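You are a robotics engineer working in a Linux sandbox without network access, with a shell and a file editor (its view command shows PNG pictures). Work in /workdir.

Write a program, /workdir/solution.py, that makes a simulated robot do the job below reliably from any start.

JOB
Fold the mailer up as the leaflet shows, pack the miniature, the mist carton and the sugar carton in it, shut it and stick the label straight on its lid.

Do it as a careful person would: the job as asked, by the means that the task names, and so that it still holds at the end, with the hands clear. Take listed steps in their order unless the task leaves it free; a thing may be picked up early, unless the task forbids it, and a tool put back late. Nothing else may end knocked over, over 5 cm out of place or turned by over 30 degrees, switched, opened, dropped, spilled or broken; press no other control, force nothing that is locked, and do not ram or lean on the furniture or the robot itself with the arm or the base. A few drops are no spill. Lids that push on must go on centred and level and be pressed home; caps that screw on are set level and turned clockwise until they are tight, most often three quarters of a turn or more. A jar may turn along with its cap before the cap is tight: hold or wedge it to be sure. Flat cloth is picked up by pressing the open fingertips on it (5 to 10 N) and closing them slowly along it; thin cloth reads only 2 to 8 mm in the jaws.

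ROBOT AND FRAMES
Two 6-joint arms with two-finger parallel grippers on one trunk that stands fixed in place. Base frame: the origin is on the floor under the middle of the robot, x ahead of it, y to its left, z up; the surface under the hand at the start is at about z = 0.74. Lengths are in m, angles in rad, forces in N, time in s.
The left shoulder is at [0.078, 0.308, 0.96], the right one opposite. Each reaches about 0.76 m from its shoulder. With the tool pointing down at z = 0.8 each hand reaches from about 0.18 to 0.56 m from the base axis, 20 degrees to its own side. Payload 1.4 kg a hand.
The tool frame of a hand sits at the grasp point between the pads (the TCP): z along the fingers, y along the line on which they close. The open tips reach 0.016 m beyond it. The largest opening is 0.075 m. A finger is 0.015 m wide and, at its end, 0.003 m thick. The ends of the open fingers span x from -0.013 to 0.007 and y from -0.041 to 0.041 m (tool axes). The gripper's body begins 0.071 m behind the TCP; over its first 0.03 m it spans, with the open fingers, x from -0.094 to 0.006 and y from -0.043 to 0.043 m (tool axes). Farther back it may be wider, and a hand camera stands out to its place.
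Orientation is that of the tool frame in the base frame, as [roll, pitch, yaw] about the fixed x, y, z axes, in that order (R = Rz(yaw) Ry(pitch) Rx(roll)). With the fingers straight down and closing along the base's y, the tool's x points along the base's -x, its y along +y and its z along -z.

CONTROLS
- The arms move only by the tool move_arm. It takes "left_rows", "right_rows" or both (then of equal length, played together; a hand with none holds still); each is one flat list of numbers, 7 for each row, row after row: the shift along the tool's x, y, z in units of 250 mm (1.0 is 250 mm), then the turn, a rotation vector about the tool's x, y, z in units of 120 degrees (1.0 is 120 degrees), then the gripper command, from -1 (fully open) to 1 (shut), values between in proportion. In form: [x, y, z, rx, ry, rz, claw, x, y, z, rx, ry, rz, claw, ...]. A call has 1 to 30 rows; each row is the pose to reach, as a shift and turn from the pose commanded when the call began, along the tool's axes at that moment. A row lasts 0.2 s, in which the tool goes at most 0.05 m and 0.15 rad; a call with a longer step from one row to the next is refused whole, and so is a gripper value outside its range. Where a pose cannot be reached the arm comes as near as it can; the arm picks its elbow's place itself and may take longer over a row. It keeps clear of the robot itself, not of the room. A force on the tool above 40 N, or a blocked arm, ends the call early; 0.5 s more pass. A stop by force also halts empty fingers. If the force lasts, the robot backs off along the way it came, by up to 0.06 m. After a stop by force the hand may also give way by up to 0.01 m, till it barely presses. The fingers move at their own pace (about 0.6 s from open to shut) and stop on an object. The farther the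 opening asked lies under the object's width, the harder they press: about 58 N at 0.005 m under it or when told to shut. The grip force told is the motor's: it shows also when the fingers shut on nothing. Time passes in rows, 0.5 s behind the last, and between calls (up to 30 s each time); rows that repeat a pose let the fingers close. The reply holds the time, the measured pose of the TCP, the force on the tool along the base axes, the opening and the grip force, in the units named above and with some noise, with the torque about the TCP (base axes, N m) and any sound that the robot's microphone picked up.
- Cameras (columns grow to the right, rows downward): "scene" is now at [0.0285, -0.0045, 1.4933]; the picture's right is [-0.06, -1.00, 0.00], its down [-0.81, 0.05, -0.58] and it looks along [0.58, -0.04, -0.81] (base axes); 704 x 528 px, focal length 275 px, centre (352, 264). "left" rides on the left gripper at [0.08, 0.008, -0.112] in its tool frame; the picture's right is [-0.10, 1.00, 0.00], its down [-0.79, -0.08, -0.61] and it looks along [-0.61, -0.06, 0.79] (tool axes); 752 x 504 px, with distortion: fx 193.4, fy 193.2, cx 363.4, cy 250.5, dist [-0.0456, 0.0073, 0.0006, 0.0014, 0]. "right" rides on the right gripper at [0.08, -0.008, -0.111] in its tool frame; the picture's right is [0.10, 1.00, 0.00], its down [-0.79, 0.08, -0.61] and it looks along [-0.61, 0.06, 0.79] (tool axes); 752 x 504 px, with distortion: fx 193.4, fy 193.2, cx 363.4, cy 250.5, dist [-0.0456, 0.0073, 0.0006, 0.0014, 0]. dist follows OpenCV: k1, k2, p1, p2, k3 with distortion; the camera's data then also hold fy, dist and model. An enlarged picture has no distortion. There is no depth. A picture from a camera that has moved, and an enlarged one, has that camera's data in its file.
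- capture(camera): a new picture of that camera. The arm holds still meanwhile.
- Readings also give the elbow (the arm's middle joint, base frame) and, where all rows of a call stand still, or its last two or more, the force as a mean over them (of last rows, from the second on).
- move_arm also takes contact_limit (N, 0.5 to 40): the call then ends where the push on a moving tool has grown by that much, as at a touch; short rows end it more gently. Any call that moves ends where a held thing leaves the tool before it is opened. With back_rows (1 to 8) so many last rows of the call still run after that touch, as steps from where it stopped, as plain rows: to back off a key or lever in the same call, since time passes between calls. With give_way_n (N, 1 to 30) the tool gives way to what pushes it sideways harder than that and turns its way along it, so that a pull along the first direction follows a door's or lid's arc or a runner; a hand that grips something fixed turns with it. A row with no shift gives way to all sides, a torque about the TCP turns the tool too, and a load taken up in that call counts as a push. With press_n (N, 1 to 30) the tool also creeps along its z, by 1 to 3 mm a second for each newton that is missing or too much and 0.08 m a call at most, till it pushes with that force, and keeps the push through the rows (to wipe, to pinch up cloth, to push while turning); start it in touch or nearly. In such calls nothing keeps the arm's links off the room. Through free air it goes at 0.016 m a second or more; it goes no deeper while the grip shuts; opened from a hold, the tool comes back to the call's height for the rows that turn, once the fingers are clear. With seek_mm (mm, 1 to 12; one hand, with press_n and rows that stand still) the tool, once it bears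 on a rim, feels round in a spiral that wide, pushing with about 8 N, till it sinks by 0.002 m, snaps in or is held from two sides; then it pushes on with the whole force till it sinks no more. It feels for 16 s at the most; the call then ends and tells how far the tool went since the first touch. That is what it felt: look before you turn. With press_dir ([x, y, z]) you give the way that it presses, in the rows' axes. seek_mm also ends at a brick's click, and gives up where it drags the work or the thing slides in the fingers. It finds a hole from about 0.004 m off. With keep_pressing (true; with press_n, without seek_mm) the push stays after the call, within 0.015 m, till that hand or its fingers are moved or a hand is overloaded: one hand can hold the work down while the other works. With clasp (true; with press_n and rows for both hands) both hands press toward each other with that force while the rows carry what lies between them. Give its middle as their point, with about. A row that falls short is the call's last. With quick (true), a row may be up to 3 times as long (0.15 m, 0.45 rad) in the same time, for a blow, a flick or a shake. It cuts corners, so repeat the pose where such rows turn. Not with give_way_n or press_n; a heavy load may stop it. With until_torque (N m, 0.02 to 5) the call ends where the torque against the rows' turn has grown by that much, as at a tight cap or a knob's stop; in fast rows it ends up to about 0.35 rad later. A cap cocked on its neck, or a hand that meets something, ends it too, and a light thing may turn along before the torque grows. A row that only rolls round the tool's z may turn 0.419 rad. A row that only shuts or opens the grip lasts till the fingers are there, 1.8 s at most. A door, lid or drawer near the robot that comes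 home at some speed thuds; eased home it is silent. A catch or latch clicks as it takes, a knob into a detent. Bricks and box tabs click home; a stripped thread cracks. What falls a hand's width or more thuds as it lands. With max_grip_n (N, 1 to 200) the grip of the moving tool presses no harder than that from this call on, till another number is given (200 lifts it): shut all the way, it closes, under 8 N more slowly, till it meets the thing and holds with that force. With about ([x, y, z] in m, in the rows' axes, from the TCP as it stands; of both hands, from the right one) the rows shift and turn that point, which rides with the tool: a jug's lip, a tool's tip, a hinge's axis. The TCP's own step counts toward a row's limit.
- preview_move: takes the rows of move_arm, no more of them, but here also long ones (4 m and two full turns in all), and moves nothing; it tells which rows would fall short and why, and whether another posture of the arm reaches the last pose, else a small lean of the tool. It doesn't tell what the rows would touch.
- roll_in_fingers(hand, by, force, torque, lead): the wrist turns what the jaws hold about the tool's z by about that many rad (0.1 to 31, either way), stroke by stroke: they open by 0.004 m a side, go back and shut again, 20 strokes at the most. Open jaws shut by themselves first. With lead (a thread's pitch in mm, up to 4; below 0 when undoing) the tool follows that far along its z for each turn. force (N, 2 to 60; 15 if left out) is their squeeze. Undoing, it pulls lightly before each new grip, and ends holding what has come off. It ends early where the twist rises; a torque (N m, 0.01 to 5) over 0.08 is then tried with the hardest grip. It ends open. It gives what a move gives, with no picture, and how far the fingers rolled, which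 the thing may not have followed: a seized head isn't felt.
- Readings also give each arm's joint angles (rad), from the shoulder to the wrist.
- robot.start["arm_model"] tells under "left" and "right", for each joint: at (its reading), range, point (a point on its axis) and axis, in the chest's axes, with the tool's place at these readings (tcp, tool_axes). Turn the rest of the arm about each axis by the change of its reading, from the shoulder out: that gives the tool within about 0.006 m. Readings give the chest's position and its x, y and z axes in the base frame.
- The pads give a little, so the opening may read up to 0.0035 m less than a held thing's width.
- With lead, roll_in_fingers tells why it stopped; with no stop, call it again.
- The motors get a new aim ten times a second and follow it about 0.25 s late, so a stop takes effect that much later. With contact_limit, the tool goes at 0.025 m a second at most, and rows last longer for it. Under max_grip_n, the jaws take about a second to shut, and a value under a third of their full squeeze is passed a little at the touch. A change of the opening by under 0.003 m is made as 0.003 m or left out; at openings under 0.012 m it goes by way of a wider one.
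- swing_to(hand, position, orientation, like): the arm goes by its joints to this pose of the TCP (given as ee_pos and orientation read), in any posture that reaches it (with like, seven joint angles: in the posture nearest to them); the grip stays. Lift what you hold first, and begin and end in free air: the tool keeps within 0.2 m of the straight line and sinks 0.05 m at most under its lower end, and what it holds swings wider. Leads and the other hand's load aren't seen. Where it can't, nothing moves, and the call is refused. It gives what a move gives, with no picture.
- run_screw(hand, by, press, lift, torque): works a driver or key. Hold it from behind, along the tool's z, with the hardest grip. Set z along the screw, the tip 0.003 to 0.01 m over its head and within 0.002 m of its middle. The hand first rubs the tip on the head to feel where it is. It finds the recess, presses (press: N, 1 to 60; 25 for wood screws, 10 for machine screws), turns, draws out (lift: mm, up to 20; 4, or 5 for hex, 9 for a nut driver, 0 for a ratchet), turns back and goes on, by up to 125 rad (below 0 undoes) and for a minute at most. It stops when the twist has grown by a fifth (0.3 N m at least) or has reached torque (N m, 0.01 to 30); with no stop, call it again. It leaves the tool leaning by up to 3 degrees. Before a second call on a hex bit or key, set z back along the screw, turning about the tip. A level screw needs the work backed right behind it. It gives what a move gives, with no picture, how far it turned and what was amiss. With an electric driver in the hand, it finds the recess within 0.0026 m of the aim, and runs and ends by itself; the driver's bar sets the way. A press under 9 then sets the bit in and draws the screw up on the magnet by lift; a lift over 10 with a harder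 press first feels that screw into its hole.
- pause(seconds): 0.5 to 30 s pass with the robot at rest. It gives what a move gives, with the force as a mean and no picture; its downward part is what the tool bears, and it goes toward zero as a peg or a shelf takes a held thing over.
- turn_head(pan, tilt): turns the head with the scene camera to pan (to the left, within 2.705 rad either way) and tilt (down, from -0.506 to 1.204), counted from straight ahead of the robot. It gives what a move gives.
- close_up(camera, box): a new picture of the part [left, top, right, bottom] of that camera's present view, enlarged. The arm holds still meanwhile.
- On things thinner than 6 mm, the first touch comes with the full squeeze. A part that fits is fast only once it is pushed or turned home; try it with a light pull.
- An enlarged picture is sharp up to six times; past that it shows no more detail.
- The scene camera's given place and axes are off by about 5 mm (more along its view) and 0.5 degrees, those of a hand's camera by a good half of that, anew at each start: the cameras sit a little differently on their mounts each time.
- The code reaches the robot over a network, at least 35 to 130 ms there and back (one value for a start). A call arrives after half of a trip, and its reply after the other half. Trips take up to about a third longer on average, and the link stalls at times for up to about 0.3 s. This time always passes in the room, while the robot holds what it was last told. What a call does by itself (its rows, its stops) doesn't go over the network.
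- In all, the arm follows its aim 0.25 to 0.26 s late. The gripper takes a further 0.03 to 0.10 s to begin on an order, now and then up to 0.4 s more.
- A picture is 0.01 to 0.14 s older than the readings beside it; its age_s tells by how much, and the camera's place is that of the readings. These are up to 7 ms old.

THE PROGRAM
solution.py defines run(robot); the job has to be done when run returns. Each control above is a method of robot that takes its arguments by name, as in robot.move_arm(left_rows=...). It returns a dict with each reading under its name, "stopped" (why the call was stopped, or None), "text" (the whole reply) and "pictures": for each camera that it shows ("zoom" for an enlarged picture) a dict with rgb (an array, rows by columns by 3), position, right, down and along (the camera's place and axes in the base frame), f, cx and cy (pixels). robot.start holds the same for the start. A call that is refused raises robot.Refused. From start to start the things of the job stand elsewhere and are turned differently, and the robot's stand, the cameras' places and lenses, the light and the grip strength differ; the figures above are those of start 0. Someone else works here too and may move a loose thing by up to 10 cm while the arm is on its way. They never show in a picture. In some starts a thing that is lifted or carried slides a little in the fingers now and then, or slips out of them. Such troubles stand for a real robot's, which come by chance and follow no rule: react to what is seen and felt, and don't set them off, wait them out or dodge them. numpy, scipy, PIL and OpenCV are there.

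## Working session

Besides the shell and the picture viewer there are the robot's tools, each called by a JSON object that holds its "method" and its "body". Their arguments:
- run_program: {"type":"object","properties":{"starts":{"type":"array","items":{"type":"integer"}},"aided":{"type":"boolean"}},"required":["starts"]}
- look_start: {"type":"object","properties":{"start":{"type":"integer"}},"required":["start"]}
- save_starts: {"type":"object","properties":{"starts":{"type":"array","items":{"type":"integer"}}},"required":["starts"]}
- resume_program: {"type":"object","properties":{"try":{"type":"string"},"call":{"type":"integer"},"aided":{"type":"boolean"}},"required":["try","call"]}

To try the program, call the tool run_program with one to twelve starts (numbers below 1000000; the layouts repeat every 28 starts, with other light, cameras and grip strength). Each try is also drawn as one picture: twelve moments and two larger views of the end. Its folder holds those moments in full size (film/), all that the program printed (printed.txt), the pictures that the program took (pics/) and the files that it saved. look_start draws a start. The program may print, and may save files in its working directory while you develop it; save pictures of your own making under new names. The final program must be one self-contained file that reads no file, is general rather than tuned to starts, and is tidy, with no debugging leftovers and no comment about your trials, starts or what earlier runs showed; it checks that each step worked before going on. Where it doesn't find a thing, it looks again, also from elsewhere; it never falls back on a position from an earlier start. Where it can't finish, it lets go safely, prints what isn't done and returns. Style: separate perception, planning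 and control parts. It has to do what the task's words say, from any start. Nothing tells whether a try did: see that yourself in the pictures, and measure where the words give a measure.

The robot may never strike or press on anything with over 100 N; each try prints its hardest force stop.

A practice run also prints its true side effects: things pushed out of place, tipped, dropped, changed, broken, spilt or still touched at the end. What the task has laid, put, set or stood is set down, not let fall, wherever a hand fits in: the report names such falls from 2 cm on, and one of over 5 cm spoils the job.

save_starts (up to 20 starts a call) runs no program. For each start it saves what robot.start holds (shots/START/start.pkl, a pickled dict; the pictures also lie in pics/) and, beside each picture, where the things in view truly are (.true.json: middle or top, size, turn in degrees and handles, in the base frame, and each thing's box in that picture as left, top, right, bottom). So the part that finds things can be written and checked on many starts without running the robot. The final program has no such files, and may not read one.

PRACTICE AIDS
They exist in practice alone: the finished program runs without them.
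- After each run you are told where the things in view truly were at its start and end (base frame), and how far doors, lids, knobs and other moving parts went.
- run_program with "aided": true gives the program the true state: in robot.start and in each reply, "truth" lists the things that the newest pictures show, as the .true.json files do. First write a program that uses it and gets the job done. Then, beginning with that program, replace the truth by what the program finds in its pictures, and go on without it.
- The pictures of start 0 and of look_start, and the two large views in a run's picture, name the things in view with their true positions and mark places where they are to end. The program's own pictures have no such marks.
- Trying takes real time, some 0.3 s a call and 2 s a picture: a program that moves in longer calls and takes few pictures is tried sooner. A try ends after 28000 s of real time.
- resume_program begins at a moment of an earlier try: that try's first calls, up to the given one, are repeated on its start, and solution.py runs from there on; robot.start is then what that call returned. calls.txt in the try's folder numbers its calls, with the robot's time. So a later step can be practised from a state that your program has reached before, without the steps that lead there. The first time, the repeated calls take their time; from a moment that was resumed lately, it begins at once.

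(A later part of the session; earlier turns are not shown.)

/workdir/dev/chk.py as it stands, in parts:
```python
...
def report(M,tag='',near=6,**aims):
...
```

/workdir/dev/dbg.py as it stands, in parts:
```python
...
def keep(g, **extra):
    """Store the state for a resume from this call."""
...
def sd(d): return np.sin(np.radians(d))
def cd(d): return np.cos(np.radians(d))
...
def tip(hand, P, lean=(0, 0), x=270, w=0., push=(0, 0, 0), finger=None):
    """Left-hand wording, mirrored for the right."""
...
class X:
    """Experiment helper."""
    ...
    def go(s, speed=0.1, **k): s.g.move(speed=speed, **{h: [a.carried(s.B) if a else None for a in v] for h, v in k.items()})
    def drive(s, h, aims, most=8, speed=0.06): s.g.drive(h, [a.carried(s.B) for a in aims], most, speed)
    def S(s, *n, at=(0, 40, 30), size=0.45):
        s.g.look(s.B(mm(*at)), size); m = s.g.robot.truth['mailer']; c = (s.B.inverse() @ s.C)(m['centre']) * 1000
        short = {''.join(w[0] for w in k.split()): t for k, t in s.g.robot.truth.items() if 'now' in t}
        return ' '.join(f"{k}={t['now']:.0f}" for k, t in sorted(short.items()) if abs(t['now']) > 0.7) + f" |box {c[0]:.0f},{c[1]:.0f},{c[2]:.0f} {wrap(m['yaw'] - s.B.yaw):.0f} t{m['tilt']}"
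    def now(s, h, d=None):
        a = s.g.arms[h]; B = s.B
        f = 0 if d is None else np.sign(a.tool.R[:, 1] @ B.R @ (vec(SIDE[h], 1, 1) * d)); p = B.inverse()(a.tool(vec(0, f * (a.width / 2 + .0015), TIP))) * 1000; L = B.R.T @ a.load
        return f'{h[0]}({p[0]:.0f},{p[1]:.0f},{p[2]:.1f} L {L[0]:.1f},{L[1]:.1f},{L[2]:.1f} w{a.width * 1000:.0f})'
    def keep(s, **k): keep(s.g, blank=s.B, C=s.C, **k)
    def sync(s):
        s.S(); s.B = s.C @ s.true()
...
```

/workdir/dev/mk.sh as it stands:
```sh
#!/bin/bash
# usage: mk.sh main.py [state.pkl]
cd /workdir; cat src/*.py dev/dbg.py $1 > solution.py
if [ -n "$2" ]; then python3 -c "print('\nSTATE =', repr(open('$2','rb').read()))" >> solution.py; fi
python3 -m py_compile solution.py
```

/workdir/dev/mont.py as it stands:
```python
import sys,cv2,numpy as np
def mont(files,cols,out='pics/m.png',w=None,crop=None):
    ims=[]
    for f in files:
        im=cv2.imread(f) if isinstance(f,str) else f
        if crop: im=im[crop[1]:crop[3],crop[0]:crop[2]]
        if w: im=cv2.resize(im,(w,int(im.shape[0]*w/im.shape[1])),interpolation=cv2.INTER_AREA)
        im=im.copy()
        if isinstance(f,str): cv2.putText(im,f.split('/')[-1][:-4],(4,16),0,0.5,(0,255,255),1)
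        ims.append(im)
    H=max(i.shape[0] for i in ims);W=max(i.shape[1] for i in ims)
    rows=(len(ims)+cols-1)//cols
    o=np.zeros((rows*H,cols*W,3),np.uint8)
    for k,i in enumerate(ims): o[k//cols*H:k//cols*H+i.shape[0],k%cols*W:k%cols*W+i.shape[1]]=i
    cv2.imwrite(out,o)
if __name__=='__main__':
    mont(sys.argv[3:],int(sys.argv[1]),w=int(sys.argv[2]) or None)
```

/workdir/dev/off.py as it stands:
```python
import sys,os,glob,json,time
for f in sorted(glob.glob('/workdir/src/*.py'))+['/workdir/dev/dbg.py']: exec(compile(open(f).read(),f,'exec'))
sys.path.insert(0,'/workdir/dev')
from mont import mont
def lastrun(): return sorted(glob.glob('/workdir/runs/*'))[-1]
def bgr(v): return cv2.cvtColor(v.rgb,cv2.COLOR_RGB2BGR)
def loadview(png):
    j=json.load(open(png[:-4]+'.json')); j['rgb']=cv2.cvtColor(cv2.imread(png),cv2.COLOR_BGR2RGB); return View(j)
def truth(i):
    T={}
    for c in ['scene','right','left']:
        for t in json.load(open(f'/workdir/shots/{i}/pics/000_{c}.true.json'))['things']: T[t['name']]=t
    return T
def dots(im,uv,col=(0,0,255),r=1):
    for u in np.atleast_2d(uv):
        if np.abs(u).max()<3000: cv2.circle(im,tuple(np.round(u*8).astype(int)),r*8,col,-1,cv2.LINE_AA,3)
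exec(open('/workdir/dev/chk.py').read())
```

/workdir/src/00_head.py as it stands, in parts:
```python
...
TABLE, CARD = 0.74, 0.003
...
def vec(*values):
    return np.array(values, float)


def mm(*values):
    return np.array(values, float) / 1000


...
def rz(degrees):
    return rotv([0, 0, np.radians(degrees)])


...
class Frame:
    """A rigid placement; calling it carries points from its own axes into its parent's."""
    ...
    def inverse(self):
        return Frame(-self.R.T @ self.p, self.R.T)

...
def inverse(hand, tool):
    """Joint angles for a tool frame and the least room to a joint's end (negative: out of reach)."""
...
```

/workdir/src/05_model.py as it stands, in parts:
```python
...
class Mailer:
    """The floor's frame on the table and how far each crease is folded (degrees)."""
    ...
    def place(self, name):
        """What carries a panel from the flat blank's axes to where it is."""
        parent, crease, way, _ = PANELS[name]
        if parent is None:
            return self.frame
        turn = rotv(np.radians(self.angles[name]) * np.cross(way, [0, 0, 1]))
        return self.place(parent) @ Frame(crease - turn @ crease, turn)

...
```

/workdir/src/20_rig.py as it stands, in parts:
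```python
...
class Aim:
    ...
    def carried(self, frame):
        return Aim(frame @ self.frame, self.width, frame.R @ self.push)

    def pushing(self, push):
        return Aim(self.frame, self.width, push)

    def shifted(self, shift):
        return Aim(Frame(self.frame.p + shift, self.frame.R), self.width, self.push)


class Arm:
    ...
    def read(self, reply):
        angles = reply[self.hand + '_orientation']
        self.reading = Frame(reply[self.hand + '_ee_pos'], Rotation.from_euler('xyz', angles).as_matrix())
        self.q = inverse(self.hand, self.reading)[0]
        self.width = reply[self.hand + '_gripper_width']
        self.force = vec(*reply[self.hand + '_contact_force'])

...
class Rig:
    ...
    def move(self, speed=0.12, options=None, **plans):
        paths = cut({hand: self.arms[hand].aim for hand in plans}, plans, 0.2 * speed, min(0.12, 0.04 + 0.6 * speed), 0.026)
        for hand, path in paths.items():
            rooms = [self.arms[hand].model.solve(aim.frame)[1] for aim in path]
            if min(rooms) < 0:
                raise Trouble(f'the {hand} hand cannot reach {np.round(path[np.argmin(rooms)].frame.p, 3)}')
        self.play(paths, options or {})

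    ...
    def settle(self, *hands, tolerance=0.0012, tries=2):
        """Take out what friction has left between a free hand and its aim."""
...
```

```bash
cd /workdir && cat > dev/e11.py <<'E'

def run(robot):
    x = X(robot); g = x.g
    Z=(0,0,-1)
    def H(z,p=(30,0),l=(20,0),f=0): return tip('right',(*p,z),l,270,push=(0,0,-f))
    x.go(right=[H(3),H(20),H(20,(55,28),(30,0))]); x.go(0.04,right=[H(3,(55,28),(30,0)),H(3,(55,28),(30,0),20)])
    def V(X,y,z=2): return tip('left',(X,y,z),(40,27),295,0)
    x.go(left=[V(-130,-110,70),V(-65,-122,40),V(-65,-120,8)]); g.settle('left')
    x.go(0.05,left=[V(-62,-102,8)]); print('wall',x.now('left'),x.S())
    def P(a,r=54,off=5): return V(-62,-46.5-r*cd(a)-off*sd(a),1.5+r*sd(a)-off*cd(a))
    last=20
    for b in (35,50,65,80,95,110,125,140,155,170,178):
        x.drive('left',[P(c) for c in np.linspace(last,b,3)[1:]],12); x.drive('left',[P(b)],12); last=b; print(b,x.now('left'),x.S())
        if b==110: x.keep()
    x.go(0.08,left=[P(b) for b in (178,160,140,120,100,80,65)]); print('free',x.now('left'),x.S())
    x.keep()
E
dev/mk.sh dev/e11.py runs/029_start5/state100.pkl
```

```text
(no output)
```

{"method": "resume_program", "body": {"try": "029_start5", "call": 100, "aided": true}}

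```text
start 5: the program ran to its end; ended at 149 s after 70 calls; force stops 0; side effects: gs box is still touched; picture: runs/030_start5/film.png
truly, at the start (base frame, m): mailer middle [0.425, -0.045, 0.741], turned -96.0 degrees; miniature middle [0.374, 0.265, 0.75], turned -5.0 degrees; mailer inside top [0.429, -0.046, 0.743], turned -96.0 degrees; mist carton middle [0.59, 0.196, 0.748], turned -11.0 degrees; sugar carton middle [0.428, 0.373, 0.748], turned 153.0 degrees; label middle [0.407, -0.37, 0.815], turned -101.0 degrees; label feeder middle [0.456, -0.38, 0.777], turned -101.0 degrees; mailer right inner wall middle [0.405, -0.244, 0.741], turned to -0.0 degrees (shut 90.0, open 0.0); mailer right wall top middle [0.409, -0.208, 0.741], turned to -0.0 degrees (shut 90.0, open 0.0); mailer right front ear middle [0.336, -0.147, 0.741], turned to -0.0 degrees (shut 90.0, open 0.0); mailer right outer wall middle [0.412, -0.172, 0.741], turned to -0.0 degrees (shut 90.0, open 0.0); mailer right back ear middle [0.492, -0.163, 0.741], turned to 0.0 degrees (shut 90.0, open 0.0)
truly, at the end (base frame, m): mailer middle [0.436, -0.05, 0.741], turned -96.0 degrees; miniature middle [0.374, 0.265, 0.75], turned -5.0 degrees; mailer inside top [0.44, -0.051, 0.743], turned -96.0 degrees; mist carton middle [0.59, 0.196, 0.748], turned -11.0 degrees; sugar carton middle [0.428, 0.373, 0.748], turned 153.0 degrees; mailer left front ear middle [0.398, 0.064, 0.773], turned to -1.3 degrees (shut 90.0, open 0.0); mailer back wall middle [0.516, -0.058, 0.742], turned to 0.1 degrees (shut 90.0, open 0.0); mailer front wall middle [0.388, -0.046, 0.775], turned to 86.5 degrees (shut 90.0, open 0.0); mailer left back ear middle [0.525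, 0.052, 0.742], turned to 0.1 degrees (shut 90.0, open 0.0); mailer left outer wall middle [0.449, 0.076, 0.742], turned to 0.1 degrees (shut 90.0, open 0.0); mailer left wall top middle [0.452, 0.113, 0.742], turned to 0.8 degrees (shut 90.0, open 0.0); mailer lid middle [0.594, -0.066, 0.742], turned to -0.1 degrees (shut 90.0, open 0.0); mailer left lid wing middle [0.603, 0.04, 0.742], turned to 0.0 degrees (shut 90.0, open 0.0); mailer left inner wall middle [0.456, 0.149, 0.742], turned to 0.2 degrees (shut 90.0, open 0.0); mailer right back ear middle [0.504, -0.168, 0.742], turned to 1.3 degrees (shut 90.0, open 0.0); mailer right front ear middle [0.373, -0.154, 0.773], turned to -13.9 degrees (shut 90.0, open 0.0)
truly, parts that move: mailer right inner wall turns from 90 (shut) to 0 (open) degrees: -0 at the start, -0 to -0 on the way, -0 at the end; mailer right wall top turns from 90 (shut) to 0 (open) degrees: -0 at the start, -0 to -0 on the way, -0 at the end; mailer right front ear turns from 90 (shut) to 0 (open) degrees: -0 at the start, -32.2 to -0 on the way, -13.9 at the end; mailer right outer wall turns from 90 (shut) to 0 (open) degrees: -0 at the start, -0 to 2.5 on the way, 0.2 at the end; mailer right back ear turns from 90 (shut) to 0 (open) degrees: 0 at the start, 0 to 2.3 on the way, 1.3 at the end; mailer left front ear turns from 90 (shut) to 0 (open) degrees: 15.6 at the start, -27.6 to 36.6 on the way, -1.3 at the end; mailer front wall turns from 90 (shut) to 0 (open) degrees: 0 at the start, 0 to 148.3 on the way, 86.5 at the end; mailer left outer wall turns from 90 (shut) to 0 (open) degrees: 0 at the start, -8.6 to 0.1 on the way, 0.1 at the end
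wall l(-66,-122,1.4 L 2.1,2.7,-2.0 w0) fw=8 lfe=17 rbe=1 |box -2,1,1 -1 t0
35 l(-67,-112,18.9 L 2.6,6.9,0.6 w0) fw=23 lfe=17 rbe=1 |box -1,2,1 -1 t0
50 l(-60,-92,41.7 L 4.6,9.3,-3.7 w0) fw=46 lfe=17 rbe=1 |box 2,9,1 1 t0
65 l(-58,-52,62.1 L 0.1,1.5,-1.3 w0) fw=85 lfe=17 rbe=1 |box 2,9,1 1 t0
80 l(-58,-63,59.7 L 2.4,4.3,-6.3 w0) fw=76 lfe=17 rbe=1 |box 2,9,1 1 t0
95 l(-60,-41,56.9 L -0.9,0.9,-4.3 w0) fw=98 lfe=17 rbe=1 |box 2,9,1 1 t0
110 l(-62,-40,53.0 L 1.1,3.5,-6.4 w0) fw=101 lfe=16 rbe=1 |box 2,9,1 1 t0
kept 142
125 l(-71,-29,27.9 L 2.2,4.7,-5.6 w0) fw=118 lfe=3 lwt=1 rbe=1 |box 3,10,1 1 t0
140 l(-62,-16,34.2 L -0.1,5.1,-1.1 w0) fw=130 lwt=1 rbe=1 |box 3,10,1 1 t0
155 l(-62,-8,27.4 L 5.4,10.8,-7.4 w0) fw=142 lfe=-15 lwt=1 rbe=1 rfe=-14 |box 3,10,1 1 t0
170 l(-60,-6,23.7 L 8.8,11.6,-10.9 w0) fw=147 lfe=-24 lwt=1 rbe=1 rfe=-28 |box 4,11,1 -0 t0
178 l(-55,-4,23.3 L 9.2,11.4,-12.8 w0) fw=148 lfe=-28 lwt=1 rbe=1 rfe=-32 |box 4,11,1 -0 t0
free l(-65,-76,47.6 L 3.8,2.2,-2.9 w0) fw=86 lfe=-1 lwt=1 rbe=1 rfe=-14 |box 4,11,1 -0 t0
kept 170
```

```bash
cd /workdir
cat > dev/e12.py <<'E'

def run(robot):
    x = X(robot); g = x.g; L=g.arms['left']; R=g.arms['right']
    g.move(0.08,left=[L.aim.pushing((0,0,0)).shifted(vec(-.03,.02,.03)),L.aim.pushing((0,0,0)).shifted(vec(-.02,.03,.08))]); x.sync(); print('free',x.S())
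    def E(e,w=0,up=0,f=90): 
        M=Mailer(Frame(),{'front':f,'front earL':e}); p=M.place('front earL')(mm(-90-25,-46.5-42,1.5))*1000
        return tip('left',p+[0,0,up],(0,0),min(360-e,340),w)
    x.go(left=[E(0,40,70,83),E(0,40,0,83)]); x.go(0.06,left=[E(0,10,0,86),E(20,0)]); print('grip',x.now('left'),x.S())
    for e in (60,100,140,160):
        x.go(0.08,left=[E(b) for b in np.linspace(e-30,e,4)]); print(e,x.now('left'),x.S(),g.reply['left_moment'])
    g.robot.pause(seconds=25)
    x.go(0.1,left=[E(b) for b in (145,130,115,100,88)]+[E(88,25),E(88,25,60)]); print('free',x.S())
    x.keep()
    def W(z,w=0,f=0,y=-46.5): return tip('right',(45,y,z),(15,0),180,w,push=(0,0,-f))
    g.move(0.08,right=[R.aim.pushing((0,0,0)),R.aim.pushing((0,0,0)).shifted(vec(0,0,.11))]); 
    x.go(left=[tip('left',(-230,0,120),(30,0),270)],right=[W(110,50,0,-55)]); x.go(right=[W(38,50,0,-55)]); x.go(0.05,right=[W(38,10,0,-50),W(38,0)]); print('held',x.now('right'),x.S())
    x.keep()
    x.go(0.06,right=[W(38+35)]); print('raised',x.now('right'),x.S())
    def U(X,z,l=50): return tip('left',(X,-20,z),(l,0),270)
    x.go(left=[U(-250,40),U(-250,8)]); x.go(0.05,left=[U(-215,8)]); print('under',x.now('left'),x.S())
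    x.go(0.05,left=[U(-212,30)],right=[W(38),W(38,0,10)]); print('down',x.now('left'),x.now('right'),x.S())
    x.keep()
E
dev/mk.sh dev/e12.py runs/030_start5/state170.pkl
```

```text
(no output)
```

{"method": "resume_program", "body": {"try": "030_start5", "call": 170, "aided": true}}

```text
start 5: the program crashed; ended at 161 s after 17 calls; force stops 0; side effects: gs box is still touched; gs box left front ear is still touched; picture: runs/031_start5/film.png
truly, at the start (base frame, m): mailer middle [0.425, -0.045, 0.741], turned -96.0 degrees; miniature middle [0.374, 0.265, 0.75], turned -5.0 degrees; mailer inside top [0.429, -0.046, 0.743], turned -96.0 degrees; mist carton middle [0.59, 0.196, 0.748], turned -11.0 degrees; sugar carton middle [0.428, 0.373, 0.748], turned 153.0 degrees; label middle [0.407, -0.37, 0.815], turned -101.0 degrees; label feeder middle [0.456, -0.38, 0.777], turned -101.0 degrees; mailer right inner wall middle [0.405, -0.244, 0.741], turned to -0.0 degrees (shut 90.0, open 0.0); mailer right wall top middle [0.409, -0.208, 0.741], turned to -0.0 degrees (shut 90.0, open 0.0); mailer right front ear middle [0.336, -0.147, 0.741], turned to -0.0 degrees (shut 90.0, open 0.0); mailer right outer wall middle [0.412, -0.172, 0.741], turned to -0.0 degrees (shut 90.0, open 0.0); mailer right back ear middle [0.492, -0.163, 0.741], turned to 0.0 degrees (shut 90.0, open 0.0)
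truly, at the end (base frame, m): mailer middle [0.435, -0.051, 0.741], turned -95.0 degrees; miniature middle [0.374, 0.265, 0.75], turned -5.0 degrees; mailer inside top [0.439, -0.051, 0.743], turned -95.0 degrees; mist carton middle [0.59, 0.196, 0.748], turned -11.0 degrees; sugar carton middle [0.428, 0.373, 0.748], turned 153.0 degrees; label middle [0.407, -0.37, 0.815], turned -101.0 degrees; mailer left front ear middle [0.415, 0.037, 0.773], turned to 100.4 degrees (shut 90.0, open 0.0); mailer back wall middle [0.515, -0.057, 0.742], turned to 0.1 degrees (shut 90.0, open 0.0); mailer left outer wall middle [0.445, 0.076, 0.742], turned to 0.2 degrees (shut 90.0, open 0.0); mailer front wall middle [0.388, -0.047, 0.775], turned to 89.9 degrees (shut 90.0, open 0.0); mailer left back ear middle [0.522, 0.053, 0.742], turned to 0.1 degrees (shut 90.0, open 0.0); mailer left wall top middle [0.448, 0.113, 0.742], turned to 0.8 degrees (shut 90.0, open 0.0); mailer left inner wall middle [0.451, 0.148, 0.742], turned to 0.2 degrees (shut 90.0, open 0.0); mailer lid middle [0.593, -0.064, 0.742], turned to 0.0 degrees (shut 90.0, open 0.0); mailer left lid wing middle [0.6, 0.042, 0.742], turned to 0.0 degrees (shut 90.0, open 0.0); mailer right back ear middle [0.504, -0.167, 0.742], turned to 1.3 degrees (shut 90.0, open 0.0)
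truly, parts that move: mailer right inner wall turns from 90 (shut) to 0 (open) degrees: -0 at the start, -0 to -0 on the way, -0 at the end; mailer right wall top turns from 90 (shut) to 0 (open) degrees: -0 at the start, -0 to -0 on the way, -0 at the end; mailer right front ear turns from 90 (shut) to 0 (open) degrees: -0 at the start, -32.2 to -0 on the way, -32.2 at the end; mailer right outer wall turns from 90 (shut) to 0 (open) degrees: -0 at the start, -0 to 0.8 on the way, 0.8 at the end; mailer right back ear turns from 90 (shut) to 0 (open) degrees: 0 at the start, 0 to 1.4 on the way, 1.3 at the end; mailer left front ear turns from 90 (shut) to 0 (open) degrees: 16.6 at the start, -27.6 to 100.4 on the way, 100.4 at the end; mailer front wall turns from 90 (shut) to 0 (open) degrees: 17.8 at the start, 8.1 to 148.3 on the way, 89.9 at the end; mailer back wall turns from 90 (shut) to 0 (open) degrees: 0.1 at the start, 0 to 0.1 on the way, 0.1 at the end
free fw=86 lfe=-1 lwt=1 rbe=1 |box 0,-0,1 -0 t0
grip l(-114,-40,41.7 L -0.8,-0.1,1.2 w2) fw=90 lfe=21 lwt=1 rbe=1 |box 1,-1,1 1 t0
60 l(-103,-25,42.1 L -0.4,-0.5,-0.7 w2) fw=90 lfe=60 lwt=1 rbe=1 |box 1,-1,1 1 t0 [0.14, -0.01, 0.11]
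100 l(-84,-23,42.1 L -0.6,-0.6,0.7 w2) fw=90 lfe=100 lwt=1 rbe=1 |box 1,-1,1 1 t0 [-0.1, -0.07, 0.04]
Traceback (most recent call last):
  File "solution.py", line 782, in run
    x.go(0.08,left=[E(b) for b in np.linspace(e-30,e,4)]); print(e,x.now('left'),x.S(),g.reply['left_moment'])
    ~~~~^^^^^^^^^^^^^^^^^^^^^^^^^^^^^^^^^^^^^^^^^^^^^^^^^
  File "solution.py", line 748, in go
    def go(s, speed=0.1, **k): s.g.move(speed=speed, **{h: [a.carried(s.B) if a else None for a in v] for h, v in k.items()})
                               ~~~~~~~~^^^^^^^^^^^^^^^^^^^^^^^^^^^^^^^^^^^^^^^^^^^^^^^^^^^^^^^^^^^^^^^^^^^^^^^^^^^^^^^^^^^^^^
  File "solution.py", line 538, in move
    self.play(paths, options or {})
    ~~~~~~~~~^^^^^^^^^^^^^^^^^^^^^^
  File "solution.py", line 550, in play
    raise Trouble(verdict)
<run_path>.Trouble: left hand would fall short: row 4, 5, 6, 7, 8 (row 4: the arm would meet the other arm; short by 0.002 m and 0.087 rad; no clear posture reaches the last pose from here; it does with the tool turned by [-0.209, -0.157, -0.017] rad about the base axes)
```

```bash
cd /workdir && ls runs | tail -3 && ls runs/031_start5 && cat > /tmp/t.py <<'E'
exec(open('/workdir/dev/off.py').read())
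B=Frame([0.436,-0.055,TABLE],rz(-95.6))
def E(e,w=0,up=0,f=90,l=(0,0)):
    M=Mailer(Frame(),{'front':f,'front earL':e}); p=M.place('front earL')(mm(-90-25,-46.5-42,1.5))*1000
    return tip('left',p+[0,0,up],l,min(360-e,340),w).carried(B)
for p,l in (((55,28),(30,0)),((80,0),(30,0)),((125,0),(30,0))):
  for e in (20,100,130,160):
    report(Mailer(B,{'front':90,'front earL':e}),f'{p} {e}',near=3,left=E(e),right=tip('right',(*p,3),l,270,push=(0,0,-12)).carried(B))
E
python3 /tmp/t.py
```

```text
029_start5
030_start5
031_start5
calls.txt
film
film.png
pics
printed.txt
solution.py
(55, 28) 20 | l room 0.44 tbl 60 front earL:-1 | r room 0.99 tbl 15 | gap 11 cmd 53
(55, 28) 100 | l room 0.43 tbl 60 front earL:-1 | r room 0.99 tbl 15 | gap 6 cmd 30
(55, 28) 130 | l room 0.41 tbl 59 front earL:-1 | r room 0.99 tbl 15 | gap -11 cmd 2
(55, 28) 160 | l room 0.47 tbl 60 front:-0 front earL:-1 | r room 0.99 tbl 15 | gap -40 cmd -22
(80, 0) 20 | l room 0.44 tbl 60 front earL:-1 | r room 1.07 tbl 15 | gap 10 cmd 37
(80, 0) 100 | l room 0.43 tbl 60 front earL:-1 | r room 1.07 tbl 15 | gap -18 cmd -8
(80, 0) 130 | l room 0.41 tbl 59 front earL:-1 | r room 1.07 tbl 15 | gap -15 cmd -21
(80, 0) 160 | l room 0.47 tbl 60 front:-0 front earL:-1 | r room 1.07 tbl 15 | gap -50 cmd -26
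(125, 0) 20 | l room 0.44 tbl 60 front earL:-1 | r room 0.97 tbl 15 | gap 6 cmd 13
(125, 0) 100 | l room 0.43 tbl 60 front earL:-1 | r room 0.97 tbl 15 front earL:-1 | gap -24 cmd -25
(125, 0) 130 | l room 0.41 tbl 59 front earL:-1 | r room 0.97 tbl 15 | gap -48 cmd -28
(125, 0) 160 | l room 0.47 tbl 60 front:-0 front earL:-1 | r room 0.97 tbl 15 | gap -41 cmd -40
```

```bash
cd /workdir && python3 - <<'E'
s=open('dev/e12.py').read()
s=s.replace("    def E(e,","    def H(z,f=0,p=(-70,10)): return tip('right',(*p,z),(25,0),270,push=(0,0,-f))\n    x.go(right=[R.aim.pushing((0,0,0)).carried(x.B.inverse()),H(30,0,(50,20)),H(20)]); x.go(0.04,right=[H(3),H(3,12)])\n    def E(e,")
s=s.replace("tip('right',(45,y,z)","tip('right',(-45,y,z)")
open('dev/e12.py','w').write(s)
E
dev/mk.sh dev/e12.py runs/030_start5/state170.pkl
```

```text
(no output)
```

{"method": "resume_program", "body": {"try": "030_start5", "call": 170, "aided": true}}

```text
start 5: the program ran to its end; ended at 221 s after 50 calls; force stops 0; side effects: gs box front is still touched; gs box left inner is still touched; picture: runs/032_start5/film.png
truly, at the start (base frame, m): mailer middle [0.425, -0.045, 0.741], turned -96.0 degrees; miniature middle [0.374, 0.265, 0.75], turned -5.0 degrees; mailer inside top [0.429, -0.046, 0.743], turned -96.0 degrees; mist carton middle [0.59, 0.196, 0.748], turned -11.0 degrees; sugar carton middle [0.428, 0.373, 0.748], turned 153.0 degrees; label middle [0.407, -0.37, 0.815], turned -101.0 degrees; label feeder middle [0.456, -0.38, 0.777], turned -101.0 degrees; mailer right inner wall middle [0.405, -0.244, 0.741], turned to -0.0 degrees (shut 90.0, open 0.0); mailer right wall top middle [0.409, -0.208, 0.741], turned to -0.0 degrees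 (shut 90.0, open 0.0); mailer right front ear middle [0.336, -0.147, 0.741], turned to -0.0 degrees (shut 90.0, open 0.0); mailer right outer wall middle [0.412, -0.172, 0.741], turned to -0.0 degrees (shut 90.0, open 0.0); mailer right back ear middle [0.492, -0.163, 0.741], turned to 0.0 degrees (shut 90.0, open 0.0)
truly, at the end (base frame, m): mailer middle [0.435, -0.05, 0.742], turned -96.0 degrees; miniature middle [0.374, 0.265, 0.75], turned -5.0 degrees; mailer inside top [0.439, -0.051, 0.743], turned -96.0 degrees; mist carton middle [0.59, 0.196, 0.748], turned -11.0 degrees; sugar carton middle [0.428, 0.373, 0.748], turned 153.0 degrees; label middle [0.407, -0.37, 0.815], turned -101.0 degrees; mailer left inner wall middle [0.454, 0.143, 0.773], turned to 6.5 degrees (shut 90.0, open 0.0); mailer front wall middle [0.389, -0.046, 0.775], turned to 89.9 degrees (shut 90.0, open 0.0); mailer right front ear middle [0.374, -0.154, 0.773], turned to -13.8 degrees (shut 90.0, open 0.0); mailer left wall top middle [0.451, 0.111, 0.758], turned to 7.1 degrees (shut 90.0, open 0.0); mailer right outer wall middle [0.423, -0.177, 0.742], turned to 0.3 degrees (shut 90.0, open 0.0); mailer left outer wall middle [0.447, 0.075, 0.75], turned to 12.2 degrees (shut 90.0, open 0.0); mailer right wall top middle [0.419, -0.213, 0.742], turned to -0.0 degrees (shut 90.0, open 0.0); mailer left front ear middle [0.418, 0.042, 0.774], turned to 90.6 degrees (shut 90.0, open 0.0); mailer right back ear middle [0.503, -0.167, 0.742], turned to 1.3 degrees (shut 90.0, open 0.0); mailer back wall middle [0.515, -0.058, 0.742], turned to -0.0 degrees (shut 90.0, open 0.0)
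truly, parts that move: mailer right inner wall turns from 90 (shut) to 0 (open) degrees: -0 at the start, -0 to -0 on the way, -0 at the end; mailer right wall top turns from 90 (shut) to 0 (open) degrees: -0 at the start, -0 to -0 on the way, -0 at the end; mailer right front ear turns from 90 (shut) to 0 (open) degrees: -0 at the start, -13.9 to -0 on the way, -13.8 at the end; mailer right outer wall turns from 90 (shut) to 0 (open) degrees: -0 at the start, -0 to 0.8 on the way, 0.3 at the end; mailer right back ear turns from 90 (shut) to 0 (open) degrees: 0 at the start, 0 to 1.3 on the way, 1.3 at the end; mailer left front ear turns from 90 (shut) to 0 (open) degrees: -1.3 at the start, -1.3 to 155.8 on the way, 90.6 at the end; mailer back wall turns from 90 (shut) to 0 (open) degrees: 0.1 at the start, 0 to 0.2 on the way, -0 at the end; mailer front wall turns from 90 (shut) to 0 (open) degrees: 86.5 at the start, 82.4 to 90.7 on the way, 89.9 at the end
free fw=86 lfe=-1 lwt=1 rbe=1 |box 0,-0,1 -0 t0
grip l(-115,-43,41.6 L -0.8,0.2,0.9 w3) fw=90 lfe=22 lwt=1 rbe=1 rfe=-14 row=1 |box 0,-3,2 2 t0
60 l(-103,-27,41.5 L -0.0,0.1,-1.2 w3) fw=91 lfe=61 lwt=1 rbe=1 rfe=-14 row=1 |box 0,-3,2 2 t0 [-0.02, -0.04, 0.05]
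100 l(-85,-24,41.8 L -0.4,-0.1,-0.2 w3) fw=90 lfe=101 lwt=1 rbe=1 rfe=-14 row=1 |box 0,-3,2 2 t0 [-0.04, -0.03, 0.03]
140 l(-69,-32,42.6 L -0.1,0.3,1.4 w3) fw=90 lfe=141 lwt=1 rbe=1 rfe=-14 row=1 |box 0,-3,1 2 t0 [0.18, -0.02, 0.11]
160 l(-65,-37,42.7 L 0.0,0.4,1.3 w3) fw=88 lfe=156 lwt=1 rbe=1 rfe=-14 |box -1,-1,1 1 t0 [0.05, 0.0, 0.39]
free fw=87 lfe=91 lwt=1 rbe=1 rfe=-14 |box -1,-1,1 1 t0
kept 200
held r(48,-47,36.8 L -0.1,-0.1,-0.3 w2) fw=90 lfe=91 lwt=1 rbe=1 rfe=-14 |box -1,-0,2 -0 t0
kept 209
raised r(47,-46,74.1 L 0.5,-0.6,4.3 w2) fw=82 lfe=91 lwt=1 rbe=1 rfe=-14 |box -1,-0,34 -0 t7
under l(-217,-23,7.8 L 1.8,0.5,-0.5 w0) fw=82 lfe=91 lwt=1 rbe=1 rfe=-14 |box 0,-0,34 -0 t7
down l(-212,-25,28.3 L 0.9,-0.2,0.4 w0) r(48,-48,35.2 L -0.3,0.1,-12.8 w2) fw=90 lfe=91 liw=6 low=12 lwt=7 rbe=1 rfe=-14 |box 0,-1,2 -0 t0
kept 220
```

```bash
cd /workdir && cat > dev/p13.py <<'E'
def W(z,w=0,f=0,y=-46.5,X=-62): return tip('right',(X,y,z),(25,10),180,w,push=(0,0,-f))
def up(a,r=112,off=5):
    return tip('left',(-93.3-r*cd(a)-off*sd(a),-15,1.5+r*sd(a)-off*cd(a)),(np.interp(a,(30,90),(50,30)),np.interp(a,(0,90),(0,15))),270)
def over(b,r=45,off=4):
    """b: how far top+inner are folded together (0..180); outer wall upright."""
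    f=Mailer(Frame(),dict(outerL=90,topL=b/2,innerL=b/2)).place('innerL'); return f(mm(-167.3-r,-15,1.5-off))*1000
def Bf(b,w,l,r=45,off=3,F=0): 
    return tip('left',over(b,r,off),l,270,w,finger=(1,0,0),push=F*vec(cd(b),0,-sd(b)))
E
cat > /tmp/t.py <<'E'
exec(open('/workdir/dev/off.py').read()); exec(open('dev/p13.py').read())
B=Frame([0.436,-0.055,TABLE],rz(-95.6))
R=W(40,0,10).carried(B)
base={'front':90,'front earL':90}
for a in (20,50,90): report(Mailer(B,{**base,'outerL':a}),f'up {a}',near=3,left=up(a).carried(B),right=R)
for b,w,l in ((0,0,(30,15)),(45,0,(20,20)),(90,0,(10,20)),(90,75,(0,20)),(120,62,(0,20)),(150,40,(0,20)),(180,10,(0,20))):
    A=Bf(b,w,l,F=1.5).carried(B); print(np.round(over(b)),end=' ')
    report(Mailer(B,{**base,'outerL':90,'topL':b/2,'innerL':b/2}),f'over {b}',near=3,left=A,right=R)
E
python3 /tmp/t.py
```

```text
up 20 | l room 0.66 tbl 42 innerL:-1 | r room 0.86 tbl 51 front:-1 | gap 230 cmd 233
up 50 | l room 0.79 tbl 92 innerL:-1 | r room 0.86 tbl 51 front:-1 | gap 182 cmd 192
up 90 | l room 1.03 tbl 124 | r room 0.86 tbl 51 front:-1 | gap 106 cmd 122
[-97. -15. 121.] over 0 | l room 1.01 tbl 130 | r room 0.86 tbl 51 front:-1 | gap 103 cmd 115
[-62. -15. 110.] over 45 | l room 1.05 tbl 119 | r room 0.86 tbl 51 front:-1 | gap 67 cmd 81
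[-43. -15.  77.] over 90 | l room 0.99 tbl 88 | r room 0.86 tbl 51 front:-1 | gap 24 cmd 51
[-43. -15.  77.] over 90 | l room 0.88 tbl 89 | r room 0.86 tbl 51 front:-1 | gap 25 cmd 50
[-46. -15.  53.] over 120 | l room 0.95 tbl 65 | r room 0.86 tbl 51 front:-1 | gap 31 cmd 51
[-61. -15.  33.] over 150 | l room 1.02 tbl 46 | r room 0.86 tbl 51 front:-1 | gap 43 cmd 58
[-82. -15.  24.] over 180 | l room 1.06 tbl 37 outerL:0 topL:0 innerL:-0 | r room 0.86 tbl 51 front:-1 | gap 50 cmd 65
```

```bash
cd /workdir && cat dev/p13.py > dev/e13.py && cat >> dev/e13.py <<'E'

def run(robot):
    global VERB
    x = X(robot); g = x.g; L=g.arms['left']; R=g.arms['right']
    x.go(0.06,right=[tip('right',(-45,-46.5,38),(15,0),180,18),W(40,18),W(40,0),W(40,0,12)]); print('held',x.now('right'),x.S())
    for a in (45,70,90):
        x.go(0.08,left=[up(b) for b in np.linspace(a-24,a,4)]); print(a,x.now('left'),x.S())
    x.keep()
    B=(1,0,0)
    for b,w,l in ((0,0,(30,15)),(25,0,(25,20)),(50,0,(20,20)),(75,0,(10,20)),(90,0,(0,20)),(90,75,(0,20)),(105,70,(0,20)),(120,62,(0,20)),(135,52,(0,20)),(150,40,(0,20)),(165,26,(0,20)),(178,14,(0,20)),(180,0,(0,20))):
        A=Bf(b,w,l,F=1.2)
        if w==0 and b==180: A=tip('left',(-89.9,-15,24),l,270,0)
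        x.go(0.05,left=[A]); print(b,x.now('left',B),x.S())
        if (b,w)==(90,75): x.keep()
    x.go(0.08,left=[tip('left',(-89.9,-15,24),l,270,30),tip('left',(-89.9,-45,110),l,270,30)]); print('free',x.S())
    x.go(0.08,right=[W(40),W(40,50,0,-55),W(110,50,0,-55)]); print('free',x.S(at=(-40,0,30),size=0.25))
    x.keep()
E
dev/mk.sh dev/e13.py runs/032_start5/state220.pkl
```

```text
(no output)
```

{"method": "resume_program", "body": {"try": "032_start5", "call": 220, "aided": true}}

```text
start 5: the program ran to its end; ended at 256 s after 58 calls; force stops 0; side effects: none; picture: runs/033_start5/film.png
truly, at the start (base frame, m): mailer middle [0.425, -0.045, 0.741], turned -96.0 degrees; miniature middle [0.374, 0.265, 0.75], turned -5.0 degrees; mailer inside top [0.429, -0.046, 0.743], turned -96.0 degrees; mist carton middle [0.59, 0.196, 0.748], turned -11.0 degrees; sugar carton middle [0.428, 0.373, 0.748], turned 153.0 degrees; label middle [0.407, -0.37, 0.815], turned -101.0 degrees; label feeder middle [0.456, -0.38, 0.777], turned -101.0 degrees; mailer right inner wall middle [0.405, -0.244, 0.741], turned to -0.0 degrees (shut 90.0, open 0.0); mailer right wall top middle [0.409, -0.208, 0.741], turned to -0.0 degrees (shut 90.0, open 0.0); mailer right front ear middle [0.336, -0.147, 0.741], turned to -0.0 degrees (shut 90.0, open 0.0); mailer right outer wall middle [0.412, -0.172, 0.741], turned to -0.0 degrees (shut 90.0, open 0.0); mailer right back ear middle [0.492, -0.163, 0.741], turned to 0.0 degrees (shut 90.0, open 0.0)
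truly, at the end (base frame, m): mailer middle [0.433, -0.067, 0.742], turned -95.0 degrees; miniature middle [0.374, 0.265, 0.75], turned -5.0 degrees; mailer inside top [0.437, -0.067, 0.743], turned -95.0 degrees; mist carton middle [0.59, 0.196, 0.748], turned -11.0 degrees; sugar carton middle [0.428, 0.373, 0.748], turned 153.0 degrees; label middle [0.407, -0.37, 0.815], turned -101.0 degrees; mailer left front ear middle [0.408, 0.031, 0.776], turned to 74.6 degrees (shut 90.0, open 0.0); mailer front wall middle [0.381, -0.063, 0.774], turned to 80.5 degrees (shut 90.0, open 0.0); mailer right front ear middle [0.368, -0.172, 0.772], turned to -13.8 degrees (shut 90.0, open 0.0); mailer left outer wall middle [0.443, 0.06, 0.742], turned to 0.0 degrees (shut 90.0, open 0.0); mailer left wall top middle [0.446, 0.096, 0.742], turned to 0.6 degrees (shut 90.0, open 0.0); mailer right outer wall middle [0.423, -0.194, 0.742], turned to 0.3 degrees (shut 90.0, open 0.0); mailer left inner wall middle [0.449, 0.132, 0.743], turned to 0.8 degrees (shut 90.0, open 0.0); mailer left back ear middle [0.52, 0.037, 0.742], turned to 0.0 degrees (shut 90.0, open 0.0); mailer right wall top middle [0.42, -0.23, 0.742], turned to 0.9 degrees (shut 90.0, open 0.0); mailer back wall middle [0.513, -0.073, 0.742], turned to -0.3 degrees (shut 90.0, open 0.0)
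truly, parts that move: mailer right inner wall turns from 90 (shut) to 0 (open) degrees: -0 at the start, -0 to -0 on the way, -0 at the end; mailer right wall top turns from 90 (shut) to 0 (open) degrees: -0 at the start, -0 to 0.9 on the way, 0.9 at the end; mailer right front ear turns from 90 (shut) to 0 (open) degrees: -0 at the start, -13.9 to -0 on the way, -13.8 at the end; mailer right outer wall turns from 90 (shut) to 0 (open) degrees: -0 at the start, -0 to 0.8 on the way, 0.3 at the end; mailer right back ear turns from 90 (shut) to 0 (open) degrees: 0 at the start, 0 to 1.4 on the way, 1.4 at the end; mailer left front ear turns from 90 (shut) to 0 (open) degrees: -1.3 at the start, -1.3 to 155.8 on the way, 74.6 at the end; mailer back wall turns from 90 (shut) to 0 (open) degrees: 0.1 at the start, -0.3 to 0.2 on the way, -0.3 at the end; mailer front wall turns from 90 (shut) to 0 (open) degrees: 86.5 at the start, 80 to 90.7 on the way, 80.5 at the end
held r(64,-53,37.0 L 0.8,-0.6,-8.4 w3) fw=80 lfe=91 liw=1 rbe=1 rfe=-14 rwt=1 |box 21,2,2 1 t0
45 l(-177,-17,77.1 L 1.3,0.3,-1.7 w0) fw=80 lfe=91 liw=1 rbe=1 rfe=-14 rwt=1 |box 21,2,2 1 t0
70 l(-137,-17,103.4 L 0.7,0.0,-1.2 w0) fw=80 lfe=91 liw=1 rbe=1 rfe=-14 rwt=1 |box 21,2,2 1 t0
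90 l(-99,-14,117.5 L 0.7,0.4,-0.3 w0) fw=80 lfe=91 liw=1 rbe=1 rfe=-14 rwt=1 |box 21,2,2 1 t0
kept 233
0 l(-94,-15,124.4 L 0.5,-0.3,0.5 w0) fw=80 lfe=91 liw=1 rbe=1 rfe=-14 rwt=1 |box 21,2,2 1 t0
25 l(-73,-18,118.0 L 1.6,1.3,-2.4 w0) fw=80 lfe=91 liw=1 rbe=1 rfe=-14 rwt=1 |box 21,2,2 1 t0
50 l(-58,-18,103.4 L 0.9,0.3,-2.4 w0) fw=80 lfe=91 rbe=1 rfe=-14 rwt=1 |box 21,2,2 1 t0
75 l(-49,-19,83.2 L 0.2,-0.1,-0.9 w0) fw=80 lfe=91 rbe=1 rfe=-14 rwt=1 |box 21,2,2 1 t0
90 l(-46,-18,71.8 L -0.3,-0.4,0.2 w0) fw=80 lfe=91 rbe=1 rfe=-14 rwt=1 |box 21,2,2 1 t0
90 l(-47,-21,70.1 L 0.1,0.0,1.1 w75) fw=80 lfe=91 liw=1 rfe=-14 rwt=1 |box 21,2,2 1 t0
kept 251
105 l(-50,-23,54.4 L 0.3,0.4,-1.6 w70) fw=80 lfe=91 liw=1 rfe=-14 rwt=1 |box 21,2,2 1 t0
120 l(-53,-22,44.4 L 0.4,0.7,-2.6 w62) fw=80 lfe=91 liw=1 rfe=-14 rwt=1 |box 21,2,2 1 t0
135 l(-61,-24,33.8 L 0.2,1.0,-3.0 w52) fw=80 lfe=91 liw=1 rfe=-14 rwt=1 |box 21,2,2 1 t0
150 l(-70,-21,26.7 L -0.0,0.9,-3.1 w40) fw=80 lfe=80 liw=1 rfe=-14 rwt=1 |box 21,2,2 1 t0
165 l(-78,-19,23.4 L -0.4,0.8,-3.3 w26) fw=80 lfe=58 liw=1 rfe=-14 rwt=1 |box 21,2,2 1 t0
178 l(-83,-17,22.9 L -0.6,1.4,-4.2 w14) fw=80 lfe=50 liw=1 rfe=-14 rwt=1 |box 21,2,2 1 t0
180 l(-78,-11,24.2 L -0.7,-0.4,-2.3 w6) fw=80 lfe=77 liw=1 rfe=-14 rwt=1 |box 17,-1,2 1 t0
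free fw=80 lfe=75 liw=1 rbe=1 rfe=-14 rwt=1 |box 17,-1,2 2 t0
free fw=80 lfe=75 liw=1 rfe=-14 rwt=1 |box 17,-1,2 1 t0
kept 278
```

```bash
cd /workdir && python3 - <<'E'
s=open('dev/e13.py').read()
s=s.replace("W(40,0),W(40,0,12)]); print('held',x.now('right'),x.S())","""W(40,0)]); g.robot.pause(seconds=0.5); x.sync(); print('held',x.now('right'),x.S())
    x.go(0.06,right=[W(40+35)])
    def U(X,z,l=50): return tip('left',(X,-20,z),(l,0),270)
    x.go(left=[U(-250,40),U(-250,8)]); x.go(0.05,left=[U(-215,8)])
    x.go(0.05,left=[U(-212,30)],right=[W(40),W(40,0,12)]); print('down',x.now('left'),x.now('right'),x.S())""")
open('dev/e13.py','w').write(s)
E
dev/mk.sh dev/e13.py runs/032_start5/state209.pkl
```

```text
(no output)
```

{"method": "resume_program", "body": {"try": "032_start5", "call": 209, "aided": true}}

```text
start 5: the program ran to its end; ended at 255 s after 69 calls; force stops 0; side effects: none; picture: runs/034_start5/film.png
truly, at the start (base frame, m): mailer middle [0.425, -0.045, 0.741], turned -96.0 degrees; miniature middle [0.374, 0.265, 0.75], turned -5.0 degrees; mailer inside top [0.429, -0.046, 0.743], turned -96.0 degrees; mist carton middle [0.59, 0.196, 0.748], turned -11.0 degrees; sugar carton middle [0.428, 0.373, 0.748], turned 153.0 degrees; label middle [0.407, -0.37, 0.815], turned -101.0 degrees; label feeder middle [0.456, -0.38, 0.777], turned -101.0 degrees; mailer right inner wall middle [0.405, -0.244, 0.741], turned to -0.0 degrees (shut 90.0, open 0.0); mailer right wall top middle [0.409, -0.208, 0.741], turned to -0.0 degrees (shut 90.0, open 0.0); mailer right front ear middle [0.336, -0.147, 0.741], turned to -0.0 degrees (shut 90.0, open 0.0); mailer right outer wall middle [0.412, -0.172, 0.741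], turned to -0.0 degrees (shut 90.0, open 0.0); mailer right back ear middle [0.492, -0.163, 0.741], turned to 0.0 degrees (shut 90.0, open 0.0)
truly, at the end (base frame, m): mailer middle [0.444, -0.049, 0.742], turned -95.0 degrees; miniature middle [0.374, 0.265, 0.75], turned -5.0 degrees; mailer inside top [0.448, -0.05, 0.743], turned -95.0 degrees; mist carton middle [0.59, 0.196, 0.748], turned -11.0 degrees; sugar carton middle [0.428, 0.373, 0.748], turned 153.0 degrees; label middle [0.407, -0.37, 0.815], turned -101.0 degrees; mailer left inner wall middle [0.453, 0.054, 0.813], turned to 59.0 degrees (shut 90.0, open 0.0); mailer left front ear middle [0.418, 0.044, 0.777], turned to 88.0 degrees (shut 90.0, open 0.0); mailer left wall top middle [0.455, 0.084, 0.798], turned to 47.2 degrees (shut 90.0, open 0.0); mailer right front ear middle [0.377, -0.154, 0.772], turned to -13.8 degrees (shut 90.0, open 0.0); mailer left outer wall middle [0.453, 0.064, 0.768], turned to 51.8 degrees (shut 90.0, open 0.0); mailer front wall middle [0.391, -0.045, 0.774], turned to 78.1 degrees (shut 90.0, open 0.0); mailer right outer wall middle [0.433, -0.176, 0.742], turned to 0.2 degrees (shut 90.0, open 0.0); mailer right wall top middle [0.43, -0.213, 0.742], turned to -0.0 degrees (shut 90.0, open 0.0); mailer left back ear middle [0.531, 0.054, 0.742], turned to 0.1 degrees (shut 90.0, open 0.0); mailer right inner wall middle [0.427, -0.248, 0.742], turned to -0.0 degrees (shut 90.0, open 0.0)
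truly, parts that move: mailer right inner wall turns from 90 (shut) to 0 (open) degrees: -0 at the start, -0 to -0 on the way, -0 at the end; mailer right wall top turns from 90 (shut) to 0 (open) degrees: -0 at the start, -0 to -0 on the way, -0 at the end; mailer right front ear turns from 90 (shut) to 0 (open) degrees: -0 at the start, -13.9 to -0 on the way, -13.8 at the end; mailer right outer wall turns from 90 (shut) to 0 (open) degrees: -0 at the start, -0 to 0.8 on the way, 0.2 at the end; mailer right back ear turns from 90 (shut) to 0 (open) degrees: 0 at the start, 0 to 1.3 on the way, 1.3 at the end; mailer left front ear turns from 90 (shut) to 0 (open) degrees: -1.3 at the start, -1.3 to 155.8 on the way, 88 at the end; mailer back wall turns from 90 (shut) to 0 (open) degrees: 0.1 at the start, -0.1 to 0.2 on the way, 0 at the end; mailer front wall turns from 90 (shut) to 0 (open) degrees: 86.5 at the start, 73.4 to 90.7 on the way, 78.1 at the end
held r(64,-53,39.2 L 0.3,-0.6,2.6 w3) fw=80 lfe=91 rbe=1 rfe=-14 |box 0,0,2 -0 t0
down l(-212,-24,28.7 L 0.9,-0.1,0.3 w0) r(64,-51,36.6 L -1.1,0.8,-15.3 w3) fw=80 lfe=91 liw=7 low=13 lwt=7 rbe=1 rfe=-14 |box -0,4,2 1 t0
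45 l(-180,-17,75.0 L 1.8,0.2,-1.1 w0) fw=80 lfe=91 liw=11 low=33 lwt=12 rbe=1 rfe=-14 |box -0,5,2 -0 t0
70 l(-141,-16,102.8 L 2.4,0.9,-2.2 w0) fw=80 lfe=91 liw=7 low=61 lwt=8 rbe=1 rfe=-14 |box -0,5,2 -0 t0
90 l(-100,-16,112.7 L 0.7,0.7,0.1 w0) fw=80 lfe=91 liw=5 low=84 lwt=6 rbe=1 rfe=-14 |box -0,5,2 -0 t0
kept 233
0 l(-94,-15,121.8 L 0.0,-0.5,1.7 w0) fw=80 lfe=91 liw=5 low=86 lwt=6 rbe=1 rfe=-14 |box -0,5,2 -0 t0
25 l(-76,-16,117.3 L 1.4,0.3,-1.5 w0) fw=80 lfe=103 liw=9 low=92 lwt=10 rbe=1 rfe=-14 |box -0,5,2 -0 t0
50 l(-59,-17,106.6 L 1.9,1.0,-3.9 w0) fw=80 lfe=107 liw=14 low=93 lwt=28 rbe=1 rfe=-14 |box -0,5,2 -0 t0
75 l(-47,-17,89.7 L 0.5,0.2,-2.7 w0) fw=80 lfe=106 liw=14 low=93 lwt=54 rbe=1 rfe=-14 |box -0,5,2 -0 t0
90 l(-44,-16,77.7 L -0.2,0.2,-1.8 w0) fw=80 lfe=105 liw=13 low=93 lwt=70 rfe=-14 |box -0,5,2 -0 t0
90 l(-41,-17,76.6 L -0.3,0.4,-0.7 w75) fw=80 lfe=93 liw=10 low=80 lwt=87 rfe=-14 |box -0,5,2 -0 t0
kept 251
105 l(-41,-17,68.9 L 0.2,1.5,-6.1 w70) fw=80 lfe=97 liw=19 low=81 lwt=84 rbe=1 rfe=-14 |box -0,5,2 -0 t0
120 l(-44,-16,58.6 L -0.4,1.4,-5.9 w62) fw=80 lfe=101 liw=53 low=84 lwt=61 rfe=-14 |box -0,5,2 -0 t0
135 l(-52,-16,40.4 L -0.6,0.9,-4.0 w52) fw=80 lfe=88 liw=64 low=87 lwt=71 rfe=-14 |box -0,5,2 -0 t0
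150 l(-63,-18,30.7 L -0.8,0.8,-3.6 w40) fw=80 lfe=89 liw=68 low=89 lwt=84 rfe=-14 |box -0,5,2 -0 t0
165 l(-73,-17,26.8 L -0.5,1.4,-4.9 w26) fw=80 lfe=89 liw=77 low=89 lwt=88 rfe=-14 |box -0,5,2 -0 t0
178 l(-79,-17,26.4 L -1.1,1.8,-4.7 w15) fw=80 lfe=91 liw=98 low=90 lwt=73 rfe=-14 |box -0,5,1 -0 t0
180 l(-84,-17,26.5 L 0.3,1.3,-4.1 w8) fw=80 lfe=89 liw=111 low=90 lwt=69 rfe=-14 |box -0,5,1 -0 t0
free fw=80 lfe=88 liw=59 low=52 lwt=47 rbe=1 rfe=-14 |box -0,5,2 -0 t0
free fw=78 lfe=88 liw=59 low=52 lwt=47 rfe=-14 |box -0,5,2 -0 t0
kept 278
```

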